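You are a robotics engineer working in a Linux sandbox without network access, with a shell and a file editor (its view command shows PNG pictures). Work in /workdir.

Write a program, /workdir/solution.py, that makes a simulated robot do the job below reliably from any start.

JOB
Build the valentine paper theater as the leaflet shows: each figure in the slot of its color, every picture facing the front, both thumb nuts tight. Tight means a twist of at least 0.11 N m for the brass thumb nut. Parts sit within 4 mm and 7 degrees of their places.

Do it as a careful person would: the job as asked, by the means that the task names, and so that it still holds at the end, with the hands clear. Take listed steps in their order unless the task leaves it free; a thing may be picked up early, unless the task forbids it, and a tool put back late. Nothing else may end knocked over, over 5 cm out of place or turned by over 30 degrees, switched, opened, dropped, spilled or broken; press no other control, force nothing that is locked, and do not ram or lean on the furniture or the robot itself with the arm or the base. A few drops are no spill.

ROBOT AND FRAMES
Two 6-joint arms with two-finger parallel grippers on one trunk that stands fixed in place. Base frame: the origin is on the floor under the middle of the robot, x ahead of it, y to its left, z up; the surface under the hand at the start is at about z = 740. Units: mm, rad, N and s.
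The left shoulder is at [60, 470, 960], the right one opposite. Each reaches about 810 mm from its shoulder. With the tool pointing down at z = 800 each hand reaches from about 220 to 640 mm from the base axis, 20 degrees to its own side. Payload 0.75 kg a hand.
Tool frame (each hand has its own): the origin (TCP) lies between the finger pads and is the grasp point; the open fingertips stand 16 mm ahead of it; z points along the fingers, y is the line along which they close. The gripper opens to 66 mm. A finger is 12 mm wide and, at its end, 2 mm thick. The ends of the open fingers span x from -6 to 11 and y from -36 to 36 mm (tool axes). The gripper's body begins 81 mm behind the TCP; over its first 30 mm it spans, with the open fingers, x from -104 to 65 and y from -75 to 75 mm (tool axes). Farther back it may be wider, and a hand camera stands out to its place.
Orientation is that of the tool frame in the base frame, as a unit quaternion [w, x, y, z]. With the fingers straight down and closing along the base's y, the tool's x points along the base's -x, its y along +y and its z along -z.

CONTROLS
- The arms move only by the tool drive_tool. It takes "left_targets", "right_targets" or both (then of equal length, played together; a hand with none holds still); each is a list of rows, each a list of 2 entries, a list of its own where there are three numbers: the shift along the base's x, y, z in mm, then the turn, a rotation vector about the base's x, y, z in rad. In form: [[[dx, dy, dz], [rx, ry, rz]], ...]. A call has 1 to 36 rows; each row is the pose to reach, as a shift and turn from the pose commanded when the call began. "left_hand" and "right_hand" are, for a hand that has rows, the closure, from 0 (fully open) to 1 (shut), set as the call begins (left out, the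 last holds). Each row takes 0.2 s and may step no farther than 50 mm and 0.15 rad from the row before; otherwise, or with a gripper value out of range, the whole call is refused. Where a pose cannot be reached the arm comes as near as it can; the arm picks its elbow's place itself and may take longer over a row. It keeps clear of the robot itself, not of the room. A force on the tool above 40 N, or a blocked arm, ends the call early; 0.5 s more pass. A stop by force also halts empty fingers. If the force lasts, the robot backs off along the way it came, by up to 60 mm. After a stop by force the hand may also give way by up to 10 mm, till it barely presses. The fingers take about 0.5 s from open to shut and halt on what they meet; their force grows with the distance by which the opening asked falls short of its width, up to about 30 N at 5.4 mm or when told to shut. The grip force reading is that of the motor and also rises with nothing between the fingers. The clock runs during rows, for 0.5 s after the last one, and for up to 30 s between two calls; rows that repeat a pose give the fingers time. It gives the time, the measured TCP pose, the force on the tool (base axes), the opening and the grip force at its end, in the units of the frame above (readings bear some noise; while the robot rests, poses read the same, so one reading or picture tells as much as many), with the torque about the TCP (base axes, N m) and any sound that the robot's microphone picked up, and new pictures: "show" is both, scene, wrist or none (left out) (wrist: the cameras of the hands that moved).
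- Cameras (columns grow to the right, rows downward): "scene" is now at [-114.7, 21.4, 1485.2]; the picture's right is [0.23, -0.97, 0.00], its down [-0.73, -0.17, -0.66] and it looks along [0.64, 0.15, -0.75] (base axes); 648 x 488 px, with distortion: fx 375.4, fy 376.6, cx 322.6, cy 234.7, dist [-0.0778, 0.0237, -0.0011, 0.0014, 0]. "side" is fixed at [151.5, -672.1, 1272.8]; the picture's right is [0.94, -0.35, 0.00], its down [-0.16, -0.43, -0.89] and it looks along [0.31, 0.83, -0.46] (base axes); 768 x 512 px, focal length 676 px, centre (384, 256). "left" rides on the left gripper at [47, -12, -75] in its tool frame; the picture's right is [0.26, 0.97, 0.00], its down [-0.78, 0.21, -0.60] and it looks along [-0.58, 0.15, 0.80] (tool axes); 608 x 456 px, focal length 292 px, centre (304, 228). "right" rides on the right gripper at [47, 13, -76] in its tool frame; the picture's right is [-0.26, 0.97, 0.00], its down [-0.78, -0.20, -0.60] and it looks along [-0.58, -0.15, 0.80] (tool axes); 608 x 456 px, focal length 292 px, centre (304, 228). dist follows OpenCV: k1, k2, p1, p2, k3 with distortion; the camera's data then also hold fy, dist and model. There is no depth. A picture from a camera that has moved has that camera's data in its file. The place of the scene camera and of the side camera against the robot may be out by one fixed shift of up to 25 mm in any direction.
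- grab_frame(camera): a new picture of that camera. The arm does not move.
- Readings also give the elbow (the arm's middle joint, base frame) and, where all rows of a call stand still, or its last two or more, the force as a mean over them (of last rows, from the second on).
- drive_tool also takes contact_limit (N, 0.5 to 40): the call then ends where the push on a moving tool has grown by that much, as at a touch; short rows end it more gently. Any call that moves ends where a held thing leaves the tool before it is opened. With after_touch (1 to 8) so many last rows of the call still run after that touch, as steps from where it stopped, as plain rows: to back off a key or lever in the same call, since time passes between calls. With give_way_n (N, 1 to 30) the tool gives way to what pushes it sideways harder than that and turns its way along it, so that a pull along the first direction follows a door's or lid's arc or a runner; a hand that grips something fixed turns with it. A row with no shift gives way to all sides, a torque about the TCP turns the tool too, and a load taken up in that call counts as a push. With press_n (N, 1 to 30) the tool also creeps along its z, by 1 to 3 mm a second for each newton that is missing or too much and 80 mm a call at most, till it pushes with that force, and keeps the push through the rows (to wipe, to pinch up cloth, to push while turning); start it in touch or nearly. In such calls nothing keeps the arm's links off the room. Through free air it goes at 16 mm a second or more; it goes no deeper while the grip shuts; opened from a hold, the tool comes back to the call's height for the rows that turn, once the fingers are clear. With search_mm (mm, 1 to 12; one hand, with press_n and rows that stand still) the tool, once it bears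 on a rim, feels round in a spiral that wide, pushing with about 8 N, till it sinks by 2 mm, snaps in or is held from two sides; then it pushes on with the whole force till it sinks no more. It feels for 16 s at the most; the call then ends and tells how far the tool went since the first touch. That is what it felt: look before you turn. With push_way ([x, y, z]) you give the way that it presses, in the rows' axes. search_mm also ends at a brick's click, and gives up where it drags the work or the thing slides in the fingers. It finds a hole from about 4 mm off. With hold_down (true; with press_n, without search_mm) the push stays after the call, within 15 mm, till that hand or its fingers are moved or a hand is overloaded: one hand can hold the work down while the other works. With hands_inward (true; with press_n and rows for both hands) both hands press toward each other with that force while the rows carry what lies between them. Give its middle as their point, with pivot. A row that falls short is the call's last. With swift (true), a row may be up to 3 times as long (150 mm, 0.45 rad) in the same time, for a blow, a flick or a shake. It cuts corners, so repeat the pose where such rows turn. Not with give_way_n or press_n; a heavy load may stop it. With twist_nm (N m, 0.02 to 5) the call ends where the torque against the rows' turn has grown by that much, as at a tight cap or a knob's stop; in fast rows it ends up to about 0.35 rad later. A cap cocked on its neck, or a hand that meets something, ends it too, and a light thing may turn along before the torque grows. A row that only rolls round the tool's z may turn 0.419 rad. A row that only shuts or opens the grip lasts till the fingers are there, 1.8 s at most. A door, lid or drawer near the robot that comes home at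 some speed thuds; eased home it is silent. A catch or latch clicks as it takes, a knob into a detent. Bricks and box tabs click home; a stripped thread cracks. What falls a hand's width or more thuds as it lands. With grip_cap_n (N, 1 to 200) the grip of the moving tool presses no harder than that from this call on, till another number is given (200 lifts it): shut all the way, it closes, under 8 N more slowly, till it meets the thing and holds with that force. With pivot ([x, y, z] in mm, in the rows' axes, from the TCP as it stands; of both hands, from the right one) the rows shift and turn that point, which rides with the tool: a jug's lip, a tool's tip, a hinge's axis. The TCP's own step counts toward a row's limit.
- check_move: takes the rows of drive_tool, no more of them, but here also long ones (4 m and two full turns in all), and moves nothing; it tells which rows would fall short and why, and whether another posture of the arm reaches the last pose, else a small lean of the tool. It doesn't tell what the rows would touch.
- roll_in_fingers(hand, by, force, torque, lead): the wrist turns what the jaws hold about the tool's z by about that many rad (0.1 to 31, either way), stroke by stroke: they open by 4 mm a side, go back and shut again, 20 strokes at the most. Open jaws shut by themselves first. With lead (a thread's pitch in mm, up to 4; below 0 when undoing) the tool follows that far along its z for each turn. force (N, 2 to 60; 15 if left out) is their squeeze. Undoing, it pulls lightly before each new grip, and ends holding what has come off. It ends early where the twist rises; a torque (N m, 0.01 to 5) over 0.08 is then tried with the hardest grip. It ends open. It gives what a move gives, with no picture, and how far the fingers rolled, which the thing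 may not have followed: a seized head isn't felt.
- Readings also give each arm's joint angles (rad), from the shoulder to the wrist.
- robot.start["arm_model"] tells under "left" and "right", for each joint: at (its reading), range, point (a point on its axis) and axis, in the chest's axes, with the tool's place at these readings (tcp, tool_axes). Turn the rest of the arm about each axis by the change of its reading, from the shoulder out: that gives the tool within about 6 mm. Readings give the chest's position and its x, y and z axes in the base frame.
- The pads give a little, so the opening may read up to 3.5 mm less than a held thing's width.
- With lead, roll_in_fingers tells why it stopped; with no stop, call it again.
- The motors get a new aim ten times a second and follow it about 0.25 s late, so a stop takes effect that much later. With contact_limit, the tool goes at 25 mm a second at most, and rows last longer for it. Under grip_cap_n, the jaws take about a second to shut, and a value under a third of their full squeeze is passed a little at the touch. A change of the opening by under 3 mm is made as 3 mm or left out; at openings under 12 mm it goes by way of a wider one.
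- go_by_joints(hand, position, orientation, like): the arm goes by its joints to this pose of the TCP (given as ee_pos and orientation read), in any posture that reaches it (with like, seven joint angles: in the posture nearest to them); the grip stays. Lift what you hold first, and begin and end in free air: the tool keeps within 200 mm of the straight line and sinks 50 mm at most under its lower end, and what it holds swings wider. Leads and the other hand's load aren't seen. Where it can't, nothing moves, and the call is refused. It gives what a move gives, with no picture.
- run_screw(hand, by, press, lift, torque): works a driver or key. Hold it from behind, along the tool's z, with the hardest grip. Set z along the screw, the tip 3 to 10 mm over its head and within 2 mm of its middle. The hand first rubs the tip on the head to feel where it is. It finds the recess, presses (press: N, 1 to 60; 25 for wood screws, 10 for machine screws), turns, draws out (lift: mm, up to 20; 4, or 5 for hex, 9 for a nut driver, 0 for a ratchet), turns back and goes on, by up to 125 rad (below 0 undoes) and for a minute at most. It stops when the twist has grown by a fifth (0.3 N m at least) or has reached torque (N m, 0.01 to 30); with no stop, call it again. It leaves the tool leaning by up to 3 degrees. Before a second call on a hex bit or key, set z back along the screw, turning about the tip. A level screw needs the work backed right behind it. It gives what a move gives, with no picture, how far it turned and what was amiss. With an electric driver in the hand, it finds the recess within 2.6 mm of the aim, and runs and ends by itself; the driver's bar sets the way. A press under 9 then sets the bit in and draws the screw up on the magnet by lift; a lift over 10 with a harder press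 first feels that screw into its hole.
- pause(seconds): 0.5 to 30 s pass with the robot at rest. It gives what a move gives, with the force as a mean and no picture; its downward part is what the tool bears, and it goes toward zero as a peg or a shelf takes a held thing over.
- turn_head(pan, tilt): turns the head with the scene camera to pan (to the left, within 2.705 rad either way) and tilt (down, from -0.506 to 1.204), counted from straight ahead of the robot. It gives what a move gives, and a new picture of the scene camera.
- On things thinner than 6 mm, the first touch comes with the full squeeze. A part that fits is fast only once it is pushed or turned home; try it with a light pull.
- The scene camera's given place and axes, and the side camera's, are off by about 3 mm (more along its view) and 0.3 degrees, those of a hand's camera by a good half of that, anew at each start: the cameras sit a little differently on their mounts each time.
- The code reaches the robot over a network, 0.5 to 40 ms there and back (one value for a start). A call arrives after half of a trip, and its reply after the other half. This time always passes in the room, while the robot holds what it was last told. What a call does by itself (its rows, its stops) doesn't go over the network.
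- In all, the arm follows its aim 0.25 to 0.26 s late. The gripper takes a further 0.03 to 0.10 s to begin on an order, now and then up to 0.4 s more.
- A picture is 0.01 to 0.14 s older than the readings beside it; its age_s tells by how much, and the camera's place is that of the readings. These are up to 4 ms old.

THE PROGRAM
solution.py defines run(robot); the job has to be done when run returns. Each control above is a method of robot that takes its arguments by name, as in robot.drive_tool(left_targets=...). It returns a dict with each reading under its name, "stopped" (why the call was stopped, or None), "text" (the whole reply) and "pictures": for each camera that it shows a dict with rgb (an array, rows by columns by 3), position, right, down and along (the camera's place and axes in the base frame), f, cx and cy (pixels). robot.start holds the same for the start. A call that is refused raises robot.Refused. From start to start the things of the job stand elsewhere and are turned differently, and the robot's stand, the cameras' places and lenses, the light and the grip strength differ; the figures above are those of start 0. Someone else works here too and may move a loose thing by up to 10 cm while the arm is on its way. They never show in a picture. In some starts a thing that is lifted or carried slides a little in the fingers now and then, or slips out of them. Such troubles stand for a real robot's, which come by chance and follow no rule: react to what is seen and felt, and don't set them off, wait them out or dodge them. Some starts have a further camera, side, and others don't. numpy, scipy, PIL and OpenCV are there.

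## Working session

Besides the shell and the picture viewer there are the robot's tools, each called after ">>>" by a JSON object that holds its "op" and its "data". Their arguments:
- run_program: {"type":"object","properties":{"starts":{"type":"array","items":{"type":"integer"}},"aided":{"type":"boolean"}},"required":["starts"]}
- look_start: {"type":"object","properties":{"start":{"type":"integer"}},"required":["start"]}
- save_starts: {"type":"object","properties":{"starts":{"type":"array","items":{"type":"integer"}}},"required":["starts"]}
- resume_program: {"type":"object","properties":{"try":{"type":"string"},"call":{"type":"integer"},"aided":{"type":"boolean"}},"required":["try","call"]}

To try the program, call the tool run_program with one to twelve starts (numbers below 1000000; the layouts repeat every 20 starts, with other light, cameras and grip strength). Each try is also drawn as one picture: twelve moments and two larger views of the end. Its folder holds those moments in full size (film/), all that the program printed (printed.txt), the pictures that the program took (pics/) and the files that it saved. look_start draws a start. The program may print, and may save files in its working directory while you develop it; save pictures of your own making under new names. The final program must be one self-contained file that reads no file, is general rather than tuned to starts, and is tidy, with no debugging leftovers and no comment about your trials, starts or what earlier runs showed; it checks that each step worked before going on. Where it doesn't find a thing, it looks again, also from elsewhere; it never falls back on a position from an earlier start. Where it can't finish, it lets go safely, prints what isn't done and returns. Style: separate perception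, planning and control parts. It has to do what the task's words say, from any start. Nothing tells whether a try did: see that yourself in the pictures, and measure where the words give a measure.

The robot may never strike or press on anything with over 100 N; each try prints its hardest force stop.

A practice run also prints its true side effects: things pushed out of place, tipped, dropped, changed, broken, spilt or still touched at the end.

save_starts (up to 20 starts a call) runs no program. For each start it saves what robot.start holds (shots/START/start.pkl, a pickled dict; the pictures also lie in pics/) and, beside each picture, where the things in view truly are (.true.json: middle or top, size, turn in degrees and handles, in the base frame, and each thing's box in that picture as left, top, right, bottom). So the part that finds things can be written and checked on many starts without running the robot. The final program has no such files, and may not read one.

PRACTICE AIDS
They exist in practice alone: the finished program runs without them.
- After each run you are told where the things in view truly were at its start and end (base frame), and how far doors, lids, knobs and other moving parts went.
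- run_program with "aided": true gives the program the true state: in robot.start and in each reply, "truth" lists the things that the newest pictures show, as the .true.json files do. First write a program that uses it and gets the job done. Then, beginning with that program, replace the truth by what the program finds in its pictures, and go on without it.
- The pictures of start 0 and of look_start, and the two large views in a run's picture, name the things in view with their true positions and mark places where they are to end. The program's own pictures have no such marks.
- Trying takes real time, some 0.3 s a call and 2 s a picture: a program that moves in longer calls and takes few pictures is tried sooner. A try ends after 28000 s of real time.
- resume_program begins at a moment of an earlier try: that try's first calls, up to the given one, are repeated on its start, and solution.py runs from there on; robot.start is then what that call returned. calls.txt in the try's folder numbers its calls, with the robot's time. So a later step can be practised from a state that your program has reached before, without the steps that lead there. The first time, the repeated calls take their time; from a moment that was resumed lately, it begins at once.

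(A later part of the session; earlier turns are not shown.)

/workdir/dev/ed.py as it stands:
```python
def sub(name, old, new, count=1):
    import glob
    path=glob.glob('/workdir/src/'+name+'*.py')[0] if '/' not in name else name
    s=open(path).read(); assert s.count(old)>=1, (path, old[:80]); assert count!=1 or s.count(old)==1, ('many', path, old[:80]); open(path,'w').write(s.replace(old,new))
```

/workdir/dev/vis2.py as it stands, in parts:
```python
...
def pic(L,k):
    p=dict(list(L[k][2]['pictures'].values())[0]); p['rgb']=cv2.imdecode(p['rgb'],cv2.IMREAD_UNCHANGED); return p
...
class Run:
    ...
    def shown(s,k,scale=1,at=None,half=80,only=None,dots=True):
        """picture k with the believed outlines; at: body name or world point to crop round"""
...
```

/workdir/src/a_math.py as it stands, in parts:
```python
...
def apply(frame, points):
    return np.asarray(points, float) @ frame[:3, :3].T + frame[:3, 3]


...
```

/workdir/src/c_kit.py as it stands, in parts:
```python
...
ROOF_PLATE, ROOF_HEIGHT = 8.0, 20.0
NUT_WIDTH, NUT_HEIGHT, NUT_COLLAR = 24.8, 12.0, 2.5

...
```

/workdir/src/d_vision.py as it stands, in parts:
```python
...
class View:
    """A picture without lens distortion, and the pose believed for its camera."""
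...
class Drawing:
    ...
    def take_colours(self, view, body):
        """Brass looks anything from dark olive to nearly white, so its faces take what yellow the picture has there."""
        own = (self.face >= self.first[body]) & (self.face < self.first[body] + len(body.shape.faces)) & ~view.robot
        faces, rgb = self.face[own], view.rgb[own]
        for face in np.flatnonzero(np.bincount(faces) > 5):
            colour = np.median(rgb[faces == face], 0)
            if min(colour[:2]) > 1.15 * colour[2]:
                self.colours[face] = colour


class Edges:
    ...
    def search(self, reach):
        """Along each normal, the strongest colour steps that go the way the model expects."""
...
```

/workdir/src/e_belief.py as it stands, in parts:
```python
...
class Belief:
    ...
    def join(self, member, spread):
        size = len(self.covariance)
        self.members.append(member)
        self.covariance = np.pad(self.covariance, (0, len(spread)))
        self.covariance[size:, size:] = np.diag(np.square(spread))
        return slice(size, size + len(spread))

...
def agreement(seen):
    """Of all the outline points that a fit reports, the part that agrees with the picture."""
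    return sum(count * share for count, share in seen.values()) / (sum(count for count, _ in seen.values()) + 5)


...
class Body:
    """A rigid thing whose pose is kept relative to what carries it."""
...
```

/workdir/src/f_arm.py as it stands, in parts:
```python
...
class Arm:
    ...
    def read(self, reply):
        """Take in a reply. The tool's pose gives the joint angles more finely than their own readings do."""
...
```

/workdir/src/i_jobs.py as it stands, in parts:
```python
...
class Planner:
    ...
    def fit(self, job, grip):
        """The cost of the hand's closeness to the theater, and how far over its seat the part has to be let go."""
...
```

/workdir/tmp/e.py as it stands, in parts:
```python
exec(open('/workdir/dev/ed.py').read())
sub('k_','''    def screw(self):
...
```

View /workdir/tmp/a.png

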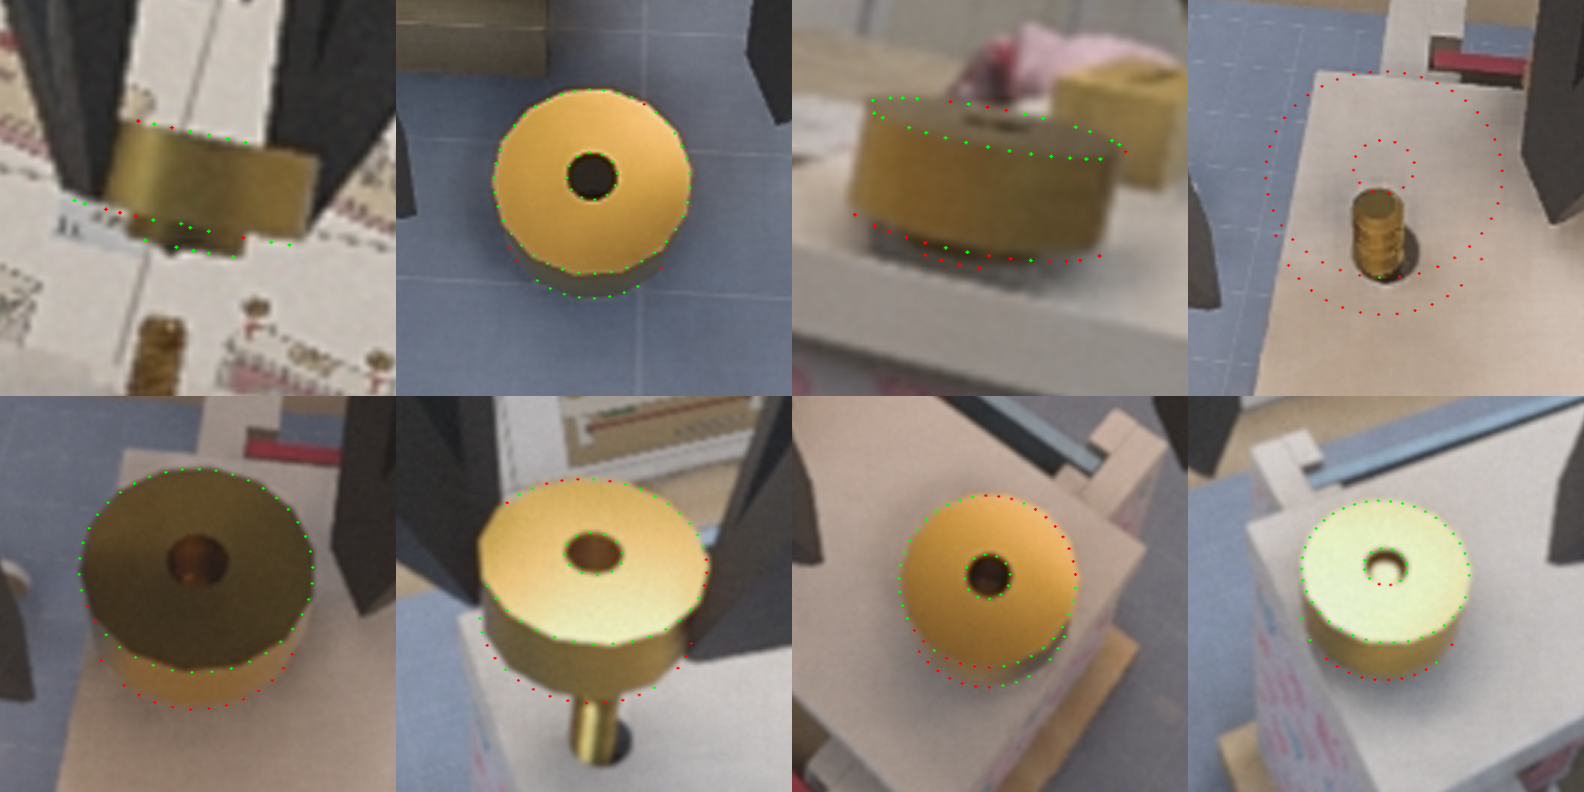

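```bash
cd /workdir && export OMP_NUM_THREADS=1 OPENBLAS_NUM_THREADS=1 && sed -i 's/NUT_WIDTH, NUT_HEIGHT, NUT_COLLAR = 24.8, 12.0, 2.5/NUT_WIDTH, NUT_HEIGHT, NUT_COLLAR = 24.7, 12.0, 3.0/' src/c_kit.py && cat > tmp/nutcheck.py <<'E'
exec(open('/workdir/dev/vis2.py').read())
import re
for s in sys.argv[1:]:
    R=Run('025_start'+s); job=None; res={'nut':[], 'measure':[], 'left':[], 'approach':[]}; d=[]
    for l in open(f'/workdir/runs/025_start{s}/out.txt'):
        if ' JOB ' in l: job=re.search(r'JOB (.*?) (left|right) \d',l).group(1)
        p=l.split()
        if job and job.endswith('nut') and len(p)>1 and p[1] in res and p[0].isdigit():
            k=int(p[0])
            if k not in R.K or job not in R.K[k]['bodies']: continue
            bel=Belief(); cam=Body(bel,'cam',None,R.K[k]['pose']); D=[]
            for n,q in R.K[k]['bodies'].items(): D.append(Body(bel,n,R.B[n].shape,q,None,*((1.5,0) if n==job else (0,0))))
            nut=[b for b in D if b.name==job][0]; v=View(pic(R.L,k),cam); q=nut.pose
            a=agreement(bel.fit(v,[nut],D)); res[p[1]].append(round(a,2))
    print(s,*[f'{k}: {min(v):.2f}..{np.median(v):.2f}' for k,v in res.items() if v],flush=True)
E
(python3 tmp/nutcheck.py 100 101 102 103 105 106 > tmp/p1.txt 2>&1 &); python3 tmp/nutcheck.py 107 109 112 114 117 118; sleep 5; cat tmp/p1.txt
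```

```text
107 nut: 0.63..0.71 measure: 0.57..0.73 left: 0.30..0.56 approach: 0.74..0.78
109 nut: 0.62..0.66 measure: 0.63..0.74 left: 0.77..0.78 approach: 0.72..0.74
112 nut: 0.01..0.66 measure: 0.66..0.71 left: 0.79..0.79 approach: 0.00..0.76
114 nut: 0.63..0.68 measure: 0.68..0.74 left: 0.79..0.79 approach: 0.80..0.81
117 nut: 0.21..0.59 measure: 0.74..0.78 left: 0.19..0.19 approach: 0.75..0.77
118 nut: 0.62..0.71 measure: 0.70..0.74 left: 0.81..0.81 approach: 0.60..0.69
100 nut: 0.55..0.66 measure: 0.70..0.74 left: 0.77..0.78 approach: 0.49..0.66
101 nut: 0.51..0.67 measure: 0.67..0.74 left: 0.72..0.74 approach: 0.69..0.74
102 nut: 0.68..0.72 measure: 0.50..0.72 left: 0.78..0.79 approach: 0.66..0.71
103 nut: 0.61..0.66 measure: 0.61..0.70 left: 0.69..0.74 approach: 0.71..0.71
105 nut: 0.62..0.68 measure: 0.65..0.70 left: 0.77..0.78 approach: 0.79..0.79
106 nut: 0.65..0.70 measure: 0.70..0.73 left: 0.76..0.76 approach: 0.77..0.79
```

```bash
cd /workdir && export OMP_NUM_THREADS=1 OPENBLAS_NUM_THREADS=1 && grep -E "  nut |left \[" runs/025_start117/out.txt | tail -9 | cut -c1-120; rm -f tmp/a.png; python3 - <<'E'
exec(open('/workdir/dev/vis2.py').read())
import re
def crop(R,k,name,half,scale,dots):
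    while k not in R.K: k+=1
    return R.shown(k,scale,apply(R.K[k]['bodies'][name],(0,0,6)),half,[name],dots=dots)
A=Run('025_start117'); C=Run('025_start107')
ks=[int(l.split()[0]) for l in open('runs/025_start117/out.txt') if re.match(r'\d+ +(nut|left) ',l)][-6:]
print(ks)
r1=[crop(A,k,'left nut',66,3,True) for k in ks[:3]]+[crop(C,716,'right nut',66,3,True)]
cv2.imwrite('tmp/a.png',cv2.cvtColor(np.hstack(r1),cv2.COLOR_RGB2BGR))
E
```

```text
757     nut 0.92 [64.    0.56] 0.71 stage [ -9.8  48.1 764.   -0.    0.   18.3]
773     nut -0.05 [64.    0.59] 0.72 stage [ -9.7  47.9 764.   -0.    0.   18.2]
789     nut -0.1 [64.    0.67] 0.74 stage [ -9.7  47.6 764.   -0.    0.   17.9]
798     nut -0.03 [65.    0.62] 0.72 stage [ -9.6  48.  764.   -0.    0.   17.9]
803   left [-0.1 -0.1 -0.1  0.   0.   0. ] [0. 0.] [64.    0.25] stage [ -9.5  48.3 764.   -0.    0.   18. ]
814     nut -0.26 [64.    0.23] 0.7 stage [ -9.8  47.5 764.   -0.    0.   17.8]
825     nut -0.23 [64.    0.22] 0.72 stage [ -9.8  47.4 764.   -0.    0.   17.8]
836     nut -0.16 [63.    0.24] 0.71 stage [ -9.8  47.4 764.   -0.   -0.   17.8]
847     nut -0.21 [64.    0.24] 0.71 stage [ -9.8  47.4 764.   -0.   -0.   17.8]
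[798, 803, 814, 825, 836, 847]
```

View /workdir/tmp/a.png

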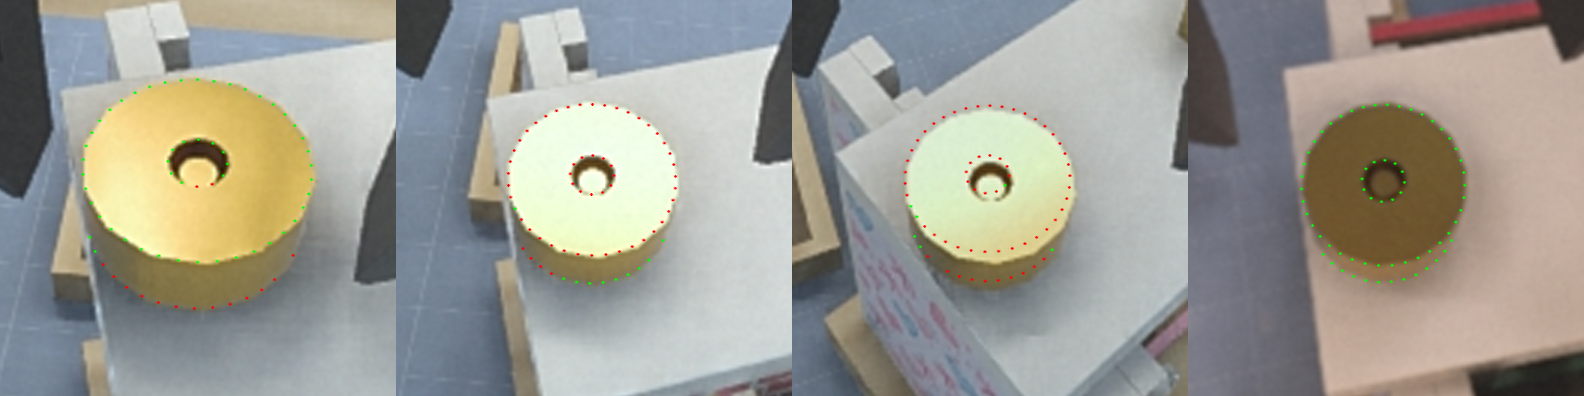

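```bash
cd /workdir && export OMP_NUM_THREADS=1 OPENBLAS_NUM_THREADS=1 && python3 - <<'E'
exec(open('dev/ed.py').read())
sub('d_','so its faces take what yellow the picture has there.','so its faces take the picture\'s colour unless that is blue.')
sub('d_','if min(colour[:2]) > 1.15 * colour[2]:','if colour[1] > colour[2]:')
E
sed -i 's/res\[p\[1\]\].append(round(a,2))/res[p[1]].append(round(a,2)); a<0.45 and print("  low",k,p[1],round(a,2))/' tmp/nutcheck.py; python3 tmp/nutcheck.py 107 117 112 | head -30
```

```text
107 nut: 0.63..0.71 measure: 0.57..0.73 left: 0.55..0.69 approach: 0.75..0.80
117 nut: 0.56..0.66 measure: 0.74..0.78 left: 0.81..0.81 approach: 0.76..0.77
  low 545 approach 0.0
  low 595 nut 0.1
  low 608 nut 0.04
  low 619 nut 0.0
  low 630 nut 0.22
112 nut: 0.00..0.66 measure: 0.66..0.71 left: 0.79..0.79 approach: 0.00..0.78
```

```bash
cd /workdir && python3 - <<'E'
import re,glob
for f in sorted(glob.glob('/workdir/runs/025_start*/out.txt')):
    S=[]
    for l in open(f):
        if ' stroke ' in l: S.append(l)
        if re.match(r'\d+ +left \[',l) and S:
            print(f[-11:-8],len(S),' | '.join(re.search(r'stroke (\S+)',x).group(1)+' '+re.search(r'\[(.*?)\]',x).group(1)[-34:].replace('  ',' ') for x in S[-3:])); S=[]
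E
grep -B7 -A8 "puppy does not sit" runs/025_start100/out.txt | cut -c1-170; grep -c "NOT HOME" runs/025_start*/out.txt | cut -c15-40 | tr '\n' ' '
```

```text
100 10 6.0 0.12 0.12 0.1 0.09 0.11 0.1 0.09 | 6.22 0.36 0.26 0.18 0.09 0.08 0.42 0.44 | 6.33 0.27 0.14 0.  0.08 0.44 0.44
100 34 6.3 0.03 0.09 0.07 0.08 | 6.46 0.  0.16 0.19 0.32 0.43 | 6.52 0.07 0.43 0.54
101 17 5.8 0.05 0.03 0.05 0.07 0.07 0.07 0.06 | 6.14 0.08 0.06 -0.01 0.23 0.32 0.41 | 6.26 0.32 0.18 0.1 0.1 0.47 0.65
101 22 5.85 0.09 0.07 0.07 0.1 0.11 0.14 | 6.12 0.18 0.26 0.31 0.27 0.28 0.5 0.41 | 6.16 0.37 0.32
102 10 6.0 0.07 0.12 0.09 0.06 0.09 0.1 0.09 | 6.11 0.16 0.26 0.32 0.43 | 6.22 0.3 0.22 0.14 0.07 0.5 0.51
102 10 6.0 0.12 0.07 0.12 0.09 0.1 0.12 0.1  | 6.19 0.09 0.07 0.25 0.33 0.51 | 6.29 0.17 0.1 0.1 0.53 0.52
103 10 6.0 0.09 0.06 0.11 0.08 0.13 0.15 0.15 | 6.07 0.36 0.41 | 6.17 0.24 0.1 0.14 0.45 0.53
103 32 5.9 0.06 0.02 0.07 0.1  | 6.1 0.06 0.05 0.12 0.33 | 6.16 0.18 0.46 0.51
105 33 6.1 0.11 0.1 0.11 0.16 | 6.19 0.2 0.31 0.41 | 6.31 0.3 0.21 0.1 0.12 0.51 0.46
105 33 6.1  0.04 0.09 -0.01 0.05 | 6.23  0.2  0.04 -0.09 0.33 0.47 | 6.27 0.59 0.42
106 34 6.3 0.04 0.03 0.05 0.04 | 6.5 0.1 0.25 0.11 0.06 0.09 0.35 0.39 | 6.59 0.14 0.05 0.12 0.45 0.39
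107 34 6.3 0.04 0.09 0.03 0.19 | 6.43  0.13 -0.  0.07 0.37 0.43 | 6.47 0.51 0.47
107 11 2.8 0.09 0.08 0.08 0.1 0.1  | 3.29 0.09 0.06 0.12 0.11 0.23 0.35 0.38 | 3.33 0.5 0.41
109 10 6.0 0.08 0.03 0.04 0.1 0.06 0.08 0.08 | 6.14 0.1 0.27 0.46 0.37 | 6.26 0.35 0.25 0.17 -0.01 0.47 0.55
109 32 5.9 0.1 0.04 0.04 0.06 | 6.07 0.  0.13 0.37 0.45 | 6.13 -0.06 0.36 0.54
112 33 6.1 0.  0.06 0.02 0.15 | 6.23 0.14 0.1 0.21 0.36 0.41 | 6.27 0.43 0.33
112 1 0.4 0.08
114 32 5.9 0.08 0.12 0.09 0.09 | 6.07 0.06 0.11 0.32 0.41 | 6.11 0.35 0.53
114 32 5.9 0.13 0.07 0.05 0.05 | 6.09 0.08 0.05 0.23 0.46 0.49 | 6.17 0.14 0.09 0.55 0.62
117 22 5.85 0.04 0.  0.08 0.08 0.07 0.05 | 6.15 0.03 0.05 0.06 0.08 0.1 0.31 | 6.23  0.08 -0.02 0.3  0.38
118 10 6.0 0.08 0.11 0.12 0.09 0.15 0.11 0.13 | 6.09 0.28 0.39 0.46 | 6.19 0.23 0.15 0.09 0.34 0.43
118 10 6.0 0.09 0.09 0.07 0.07 0.1 0.08 0.1  | 6.09 0.27 0.34 0.38 | 6.21 0.21 0.14 0.08 0.24 0.4 0.3 
170   measure [-2.2 -1.9 13.5  0.   0.2  0.1] grip [ 0.4 -0.1 -0.4 -0.2  0.1 -0. ] F [-2.5  1.2  1.9] [114.    0.6] [121.     0.73] 0.72 0.75
171     peck [-0. -0.] [-0.05  0.68 -4.06] [-2.1  1.7  1.7]
172      lower 2.44 [0.7  0.63 3.94] [ 0.1 -0.8  1.9]
173      lower -1.7 [0.82 0.78 0.07] [-1.7  2.4  4.4]
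175   measure [ 0.2  0.3 -0.1 -0.2  0.4  0.3] grip [ 0.3 -0.1 -0.2 -0.1  0.  -0.2] F [-1.7  2.4  4.4] [88.    0.58] [81.    0.74] 0.71 0.72
179    WIDE puppy 0.44 0.75 [-0.7  0.2  4.1 -4.3  1.7 -0.7]
179   left [-0.5  0.3  4.1 -4.1  3.2  0.5] [135.     0.57] [117.     0.78] stage [ -6.1 -26.5 764.    0.    0.  -10.7]
179 TROUBLE the puppy does not sit at its place
186    stage 0.74 [ -6.1 -26.5 764.    0.    0.  -10.7]
186    candidate roof 0.76 1.53 [-152.4    0.3  755.    -1.     0.8    0.3]
186    candidate roof 0.58 1.02 [-153.3   26.   755.8   -1.     0.9    0.3]
186    candidate roof 0.57 1.02 [-152.3  -23.8  755.5   -0.7    0.8    0.3]
186    candidate left nut 0.97 1.5 [-123.4 -175.1  748.     0.     0.     0. ]
186    candidate left nut 0.96 1.56 [-112.3  143.8  748.     0.     0.     0. ]
186    candidate left nut 0.36 0.36 [-108. -234.  748.    0.    0.    0.]
186    candidate right nut 0.97 1.5 [-123.4 -175.1  748.     0.     0.     0. ]
100/out.txt:0 101/out.txt:1 102/out.txt:0 103/out.txt:0 105/out.txt:0 106/out.txt:0 107/out.txt:0 109/out.txt:0 112/out.txt:1 114/out.txt:19 117/out.txt:1 118/out.txt:1 
```

```bash
cd /workdir; wc -l src/*.py; ls runs | tail -5; cat dev/build.sh; cat dev/e_from.py
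```

```text
   105 src/a_math.py
    88 src/b_shape.py
   171 src/c_kit.py
   219 src/d_vision.py
   131 src/e_belief.py
   125 src/f_arm.py
   188 src/g_world.py
   158 src/h_plan.py
   348 src/i_jobs.py
   155 src/j_hand.py
   327 src/k_skills.py
   219 src/l_run.py
  2234 total
025_start109
025_start112
025_start114
025_start117
025_start118
#!/bin/bash
cd /workdir; cat src/*.py "$@" dev/rec.py > solution.py; python3 -m py_compile solution.py && echo built


def experiment(robot):
    import os
    N, M = eval(os.environ.get('SPAN', '0,99'))
    crew = Crew(robot)
    for job in crew.planner.jobs[:N]:
        job.part.put(job.base, job.seat_on_base, *job.play); crew.world.unplaced.discard(job.part); crew.done.append(job)
    crew.persist(crew.survey)
    home = crew.world.stage.pose
    for job in crew.planner.jobs[N:M]:
        if REC.time > float(os.environ.get('LIMIT', 1750)): return say('TIME LIMIT')
        try:
            crew.persist(crew.do, job)
        except Trouble as trouble:
            print('GAVE UP', job.part.name); say('GAVE UP', job.part.name)
            try: crew.persist(crew.finish)
            except Trouble: pass
    for action in (lambda: crew.put_stage_back(home), crew.finish):
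        try: crew.persist(action)
        except Trouble: pass
    missing = [job.part.name for job in crew.planner.jobs if job not in crew.done]
    print("Not done: " + ", ".join(missing) if missing else "The theater is built.")
```

```bash
cd /workdir; cat src/k_skills.py
```

```text
# ============================================================================
# Control: taking a part, setting it in, screwing a nut down, pulling the stage
# ============================================================================

class SlotSearch:
    """Where a slot is likeliest to be against where it is seen, given the spots at which a part did not go in."""

    def __init__(self):
        self.spots = np.stack(np.meshgrid(*[np.arange(-3, 3.1, 0.15)] * 2, indexing="ij"), -1)
        self.weight = np.exp(-(self.spots ** 2).sum(-1) / 1.5) + 0.03

    def missed_at(self, spot):
        self.weight *= 1 - 0.75 * np.exp(-((self.spots - spot) ** 2).sum(-1) / 0.9)

    def best(self):
        return self.spots.reshape(-1, 2)[np.argmax(cv2.GaussianBlur(self.weight, (0, 0), 4))]


def shows(body, looks, least=0.25):
    """Whether one of these looks found the body where it is believed to be."""
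    return max(agreement({body: seen[body]}) for seen in looks) > least


class Handling:
    """One part on its way from where it lies to its seat."""

    PRESS = 4.5

    def __init__(self, crew, job, grip):
        self.world, self.planner, self.job, self.grip, self.part, self.arm = crew.world, crew.planner, job, grip, job.part, grip.arm
        self.hand, self.watcher = crew.hands[grip.arm], crew.hands[crew.world.other(grip.arm)]
        self.offset, self.origin = np.zeros(3), job.part.pose

    @property
    def pads(self):
        return self.arm.pose @ pose(PAD)

    def take(self):
        part, hand, job = self.part, self.hand, self.job
        like, skew = self.planner.pick(job, self.grip, self.world.stage.pose)[1]
        part.rename(pose(rotation=turn(EZ * like)))
        local = askew(self.grip.tool, skew)
        doubt = Doubt(part, (5, 5, 2), (4, 4, 5)) if job.turns > 1 else Doubt(part, 1, 3)
        self.watcher.park()
        hand.order_opening(job.open)
        hand.travel(part.pose @ local @ pose(-EZ * APPROACH))
        for gap in (APPROACH / 2, 0):
            seen = hand.look(doubt)
            say('  approach', part.name, np.round(seen[part], 2), agreement(seen))  # dev
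            if not shows(part, [seen], 0.35 if job.turns > 1 else 0.2):
                raise Trouble("the %s is not where it was seen" % part.name)
            hand.glide(part.pose @ local @ pose(-EZ * gap), pace=8, free=gap > 0)
        hand.settle(part.pose @ local)
        hand.open_to(0)
        say('  closed', self.arm.opening, six(inverse(local) @ inverse(part.pose) @ self.arm.pose), self.arm.force)  # dev
        if not self.holds():
            hand.open_to(job.open)
            raise Trouble("the fingers did not get the " + part.name)
        self.origin = part.pose
        self.lie_in_pads()
        hand.glide(shifted(hand.aim, EZ * 25), pace=6)
        self.check_hold()

    def holds(self):
        return abs(self.arm.opening - self.job.shut) < 1 + self.job.shut / 12

    def check_hold(self):
        if not self.holds():
            raise Trouble("the %s left the fingers" % self.part.name)

    def lie_in_pads(self):
        """The pads turn the part into their plane; in that plane it stays where they met it."""
        planned = inverse(self.grip.tool @ pose(PAD))
        off = as_six(inverse(self.pads) @ self.part.pose @ inverse(planned)) * (1, 0, 1, 0, 1, 0)
        self.part.put(self.arm, pose(PAD) @ step(off) @ planned, 0, 0)
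        self.part.loosen((0.7, 0.15, 0.7), (0.4, 0.4 if self.grip.sweep else 1.2, 0.4), self.pads)

    def tool_for(self, height, aside=(0, 0)):
        """The aim that puts the part this high over its seat."""
        return self.job.seat_pose() @ pose(np.r_[aside, height] + self.offset) @ inverse(self.part.state)

    def error(self):
        return (inverse(self.job.seat_pose()) @ self.part.pose)[:3, 3]

    def measure(self, unrest=1.0):
        """Look at the held part and the theater with both hands' cameras."""
        self.check_hold()
        stage, tilt = self.world.stage, 0 if self.grip.sweep else 1
        self.part.loosen(np.multiply((0.25, 0.05, 0.25), unrest), np.multiply((0.1, 0.7, 0.1), unrest * tilt), self.pads)
        stage.loosen((0.4, 0.4, 0), (0, 0, 0.3))
        doubts = Doubt(stage, (4, 4, 0), (0, 0, 3)), Doubt(self.part, (3, 0, 3), (0, 6, 0), self.pads)
        looks = [hand.look(*doubts) for hand in (self.watcher, self.hand)]
        theater = [agreement({body: seen[body] for body in seen if body.rides_on(stage)}) for seen in looks]
        say('  measure', six(inverse(self.job.seat_pose()) @ self.part.pose), 'grip', six(self.part.state @ self.grip.tool), 'F', self.arm.force, *[np.round(s[self.part], 2) for s in looks], *theater)  # dev
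        if max(theater) < 0.3:
            raise Trouble("the stage is not where it was seen")

    def bring(self):
        """Carry the part over its seat, and set the other hand to watch."""
        job, world = self.job, self.world
        self.offset = np.zeros(3)
        self.hand.travel(self.tool_for(job.depth + HOVER))
        self.check_hold()
        seated = self.tool_for(0)
        tools = [shifted(seated, EZ * height) for height in (0, job.depth / 2, job.depth + HOVER)] + [seated @ pose(-EZ * APPROACH)]
        busy = np.concatenate([arm_points(self.arm, tool, job.loose) for tool in tools])
        screen = arm_points(self.arm, self.tool_for(job.depth + 3), job.shut)
        mouth = apply(job.seat_pose(), (0, 0, job.depth + 4))
        lookout = viewpoint(world, self.watcher.arm, mouth, world.stage.pose[:3, :3] @ job.facing, busy, screen)
        say('  lookout', None if lookout is None else (lookout @ self.watcher.arm.camera.state)[:3, 3] - mouth)  # dev
        if lookout is not None:
            self.watcher.order_opening(66)
            self.watcher.travel(lookout)
        self.measure(2)

    def lower(self, goal, aim, aside):
        """Lower the part to this height over its seat, unless something holds it up."""
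        while self.error()[2] > goal and self.error()[2] - aim < self.PRESS and aim > goal - self.PRESS:
            inside = self.job.depth - self.error()[2]
            aim -= np.clip(min(inside, aim - goal + 2), 2.5, 25)
            self.hand.glide(self.tool_for(aim, aside), pace=4)
            if inside > 15:
                self.offset[:2] -= 0.5 * (self.error()[:2] - aside)
            say('     lower', aim, self.error(), self.arm.force)  # dev
        return aim

    def insert(self):
        """Dip the part at its slot until it goes in, and push it home."""
        job, hand, search = self.job, self.hand, SlotSearch()
        hand.glide(self.tool_for(job.depth + 5), pace=4, free=True)
        self.measure()
        self.offset -= 0.6 * (self.error() - EZ * (job.depth + 5))
        for attempt in range(18):
            aside, aim = search.best(), job.depth - 3.5
            way_up = [shifted(hand.aim, EZ * (job.depth + 9 - self.error()[2])), self.tool_for(job.depth + 4, aside)]
            hand.glide(*way_up[:2 * attempt], self.tool_for(aim, aside), pace=3)
            say('    peck', aside, self.error() - EZ * job.depth, self.arm.force)  # dev
            if self.error()[2] < job.depth - 0.8 or attempt % 3 == 0:
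                aim = self.lower(job.depth - 2.5, aim, aside)
            if self.error()[2] < job.depth - 2.5:
                goal = max(job.thread, self.planner.fit(job, self.grip)[1]) + 0.3
                self.lower(goal, aim, aside)
                self.measure()
                if self.error()[2] < goal + 2.5:
                    return
                say('    NOT HOME')  # dev
            elif attempt % 2 == 0 or job.drop:
                self.measure()
            search.missed_at(self.error()[:2])
            self.offset[:2] -= 0.5 * (self.error()[:2] - aside)
        raise Trouble("the %s does not go in" % self.part.name)

    def let_go(self):
        """Open the fingers, draw them back, and check that the part sits."""
        job, hand, part = self.job, self.hand, self.part
        pressed = self.arm.pose[2, 3] - hand.aim[2, 3] + self.offset[2]
        if pressed > 2:
            hand.glide(shifted(hand.aim, EZ * min(pressed - 1, self.PRESS)))
        hand.open_to(job.loose)
        part.put(job.base, job.seat_on_base, *job.play)
        self.world.stage.loosen((0.7, 0.7, 0), (0, 0, 0.5))
        hand.back_off()
        doubts = Doubt(self.world.stage, (4, 4, 0), (0, 0, 3)), job.doubt()
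        looks = [one.look(*doubts) for one in (self.watcher, hand)]
        say('  left', six(inverse(job.seat_pose()) @ part.pose), *[np.round(s[part], 2) for s in looks], 'stage', six(self.world.stage.pose))  # dev
        if not (job.sits() and shows(part, looks)):
            raise Trouble("the %s does not sit at its place" % part.name)

    def put_down(self, place):
        """Set the part down off the stage."""
        hand, over = self.hand, shifted(place, EZ * 20) @ inverse(self.part.state)
        hand.travel(over)
        hand.settle(over, 1.5)
        self.check_hold()
        hand.glide(shifted(hand.aim, -EZ * 21.5), pace=4)
        hand.open_to(self.job.open)
        self.part.put(None, place, (2, 2, 0.3), (0.3, 0.3, 2))
        hand.back_off()
        seen = hand.look(Doubt(self.part, (5, 5, 2), 4))
        say('  put down', six(self.part.pose), seen[self.part])  # dev


class Screwing:
    """Turns a nut down its stud, stroke by stroke, until the twist of two strokes on end shows that it is tight."""

    PITCH, SEATING, TIGHT, MOST_TURNS = 1.0, 0.08, 0.2, 12

    def __init__(self, handling):
        self.world, self.job, self.grip, self.hand = handling.world, handling.job, handling.grip, handling.hand
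        self.arm, self.nut, self.watcher = self.hand.arm, handling.part, handling.watcher
        self.angle, self.turns, self.running = 0.0, 0.0, [0.07]
        self.height = self.job.thread if self.nut.parent is self.arm else handling.error()[2]

    def tool_at(self, angle):
        return self.job.seat_pose() @ pose(EZ * 1.5, turn(EZ * angle)) @ self.grip.tool

    def stroke(self, near_seat):
        """Grip and turn clockwise to the end of the sweep, in short strides near the seat. Tells whether it got tight."""
        hand, start, end = self.hand, self.angle, -self.grip.sweep
        held, axis, firm = hand.aim, self.job.seat_pose()[:3, 3], 0
        free_turn = (self.height - 0.5) / self.PITCH * 2 * np.pi
        trace = []  # dev
        hand.order_opening(0)
        while self.angle > end + DEG and firm < 2:
            stride = 7 * DEG if near_seat else max(18 * DEG, free_turn - (start - self.angle))
            stride = min(stride, self.angle - end)
            angles = np.linspace(self.angle, self.angle - stride, int(stride / (33 * DEG)) + 2)[1:]
            tools = [shifted(turned(held, EZ * (angle - start), axis), -EZ * (3 if near_seat else 1)) for angle in angles]
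            hand.glide(*tools, pace=35, wait=2 * (self.angle == start))
            self.angle -= stride
            if abs(self.arm.opening - self.job.shut) > 3:
                raise Trouble("the fingers did not get the " + self.nut.name)
            twist = self.arm.twist / self.arm.pose[2, 2]
            extra = twist - np.median(self.running[-20:])
            trace.append((twist, *(inverse(held) @ turned(self.arm.pose, EZ * (start - self.angle), axis) @ pose(PAD))[:3, 3] - PAD))  # dev
            firm, near_seat = (firm + 1) * (extra > self.TIGHT), near_seat or extra > self.SEATING and free_turn < 2 * np.pi
            if extra < self.SEATING:
                self.running.append(twist)
        self.turns += (start - self.angle) / (2 * np.pi)
        self.height = max(0.0, self.height - self.PITCH * (start - self.angle) / (2 * np.pi))
        say('    stroke', self.turns, 'height', self.height, np.array(trace)[:, 0], 'off', np.abs(np.array(trace)[:, 1:]).max(0).round(1), self.arm.opening, self.arm.force)  # dev
        return firm > 0

    def release(self, twisted):
        """A hard twist may have turned the theater about the stud."""
        self.leave_on_stud()
        self.world.stage.loosen((1, 1, 0), (0, 0, 5 if twisted else 0.7), self.job.seat_pose())
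        if twisted:
            self.hand.open_to(self.job.loose)
            self.look()
        else:
            self.hand.order_opening(self.job.loose)

    def leave_on_stud(self):
        self.nut.put(self.job.base, self.job.seat_on_base @ pose(EZ * self.height), (0.2, 0.2, 0.7), 0)

    def look(self):
        seen = self.hand.look(Doubt(self.world.stage, (6, 6, 0), (0, 0, 10), self.job.seat_pose()))
        height = (inverse(self.job.seat_pose()) @ self.nut.pose)[2, 3]
        say('    nut', height, np.round(seen[self.nut], 2), agreement(seen), 'stage', six(self.world.stage.pose))  # dev
        if not shows(self.nut, [seen]):
            raise Trouble("the %s is not on its stud" % self.nut.name)
        self.height = min(self.height, height + 0.2)

    def sweep_back(self, looking):
        hand, sweep = self.hand, self.grip.sweep
        count = int((sweep + 4 * DEG - self.angle) / (33 * DEG)) + 2
        tools = [self.tool_at(angle) for angle in np.linspace(self.angle, sweep + 4 * DEG, count)[1:]]
        hand.glide(*tools, *[self.tool_at(sweep)] * (not looking), pace=35, wait=2)
        if looking:
            self.look()
            hand.glide(self.tool_at(sweep), pace=10, free=True)
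        hand.settle(self.tool_at(sweep), 1.5, 2)
        say('     back', (hand.aim - self.tool_at(sweep))[:3, 3], (self.arm.pose - self.tool_at(sweep))[:3, 3], (self.arm.joints - hand.aimed) * 1e3, hand.way)  # dev
        self.angle = sweep

    def come_back(self):
        """Bring the open hand round a nut that is on its stud already."""
        self.hand.order_opening(self.job.open)
        self.hand.travel(self.tool_at(0) @ pose(-EZ * APPROACH))
        self.look()
        self.hand.glide(self.tool_at(0), pace=8)
        self.hand.settle(self.tool_at(0))

    def run(self):
        self.watcher.park()
        if self.nut.parent is self.arm:
            self.leave_on_stud()
        else:
            self.come_back()
        tight, looked_at = False, -1.0
        while self.turns < self.MOST_TURNS:
            before, tight = tight, self.stroke(near_seat=tight)
            self.release(tight)
            if tight and before:
                return
            looking = self.turns > looked_at + 0.7
            looked_at = self.turns if looking else looked_at
            self.sweep_back(looking)
        raise Trouble("the %s does not get tight" % self.nut.name)


def pull_stage(crew, grip, way):
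    """Take the stage by its rim or a wall and slide it over the mat, through the poses of a way."""
    world, hand = crew.world, crew.hands[grip.arm]
    stage, by_rim = world.stage, grip.tool[2, 3] < 15
    doubt, width = Doubt(stage, (5, 5, 0), (0, 0, 5)), 16 if by_rim else 24
    away = pose(EZ * APPROACH) @ grip.tool if by_rim else grip.tool @ pose(-EZ * APPROACH)
    near = between(grip.tool, away, 0.3)
    crew.hands[world.other(grip.arm)].park()
    hand.order_opening(width)
    hand.travel(stage.pose @ away)
    if not shows(stage, [hand.look(doubt)]):
        raise Trouble("the stage is not where it was seen")
    for _ in range(4):
        hand.glide(stage.pose @ near, pace=6)
        hand.look(doubt)
        hand.settle(stage.pose @ near, 0.8)
        hand.glide(shifted(hand.aim, (stage.pose @ grip.tool - hand.arm.pose)[:3, 3]), pace=4)
        say('  at handle', six(inverse(stage.pose @ grip.tool) @ hand.arm.pose), hand.arm.force)  # dev
        if apart(hand.arm.pose, stage.pose @ grip.tool)[0] < 2.5:
            break
    hand.open_to(0)
    gripped, held = abs(hand.arm.opening - 11) < 2.5, inverse(stage.pose) @ hand.arm.pose
    say('  gripped', hand.arm.opening)  # dev
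    for goal in way * gripped:
        for part in (1, 0.9, 0.6):
            if distance(stage.pose, goal) < 5:
                break
            aim = inverse(stage.pose) @ shifted(hand.aim, -EZ * (goal is way[0] and part == 1))
            hand.glide(*[place @ aim for place in along([stage.pose, between(stage.pose, goal, part)])[1:]], pace=7)
            world.slide_stage(hand.arm.pose @ inverse(held), hand.arm.pose[:3, 3])
            looks = hand.look(doubt), crew.look_from_head(doubt)
            held = inverse(stage.pose) @ hand.arm.pose
            say('  pulled', six(inverse(goal) @ stage.pose), *[agreement(s) for s in looks], hand.arm.force, hand.arm.opening)  # dev
        if distance(stage.pose, goal) > 20:
            break
    hand.glide(pose(EZ * (hand.aim[2, 3] - hand.arm.pose[2, 3])) @ hand.arm.pose)
    hand.open_to(width)
    stage.loosen((1, 1, 0), (0, 0, 1))
    hand.glide(stage.pose @ away, pace=6)
    hand.look(doubt)
    say('  stage at', six(stage.pose))  # dev
    if not gripped:
        raise Trouble("the fingers did not get the stage")
```

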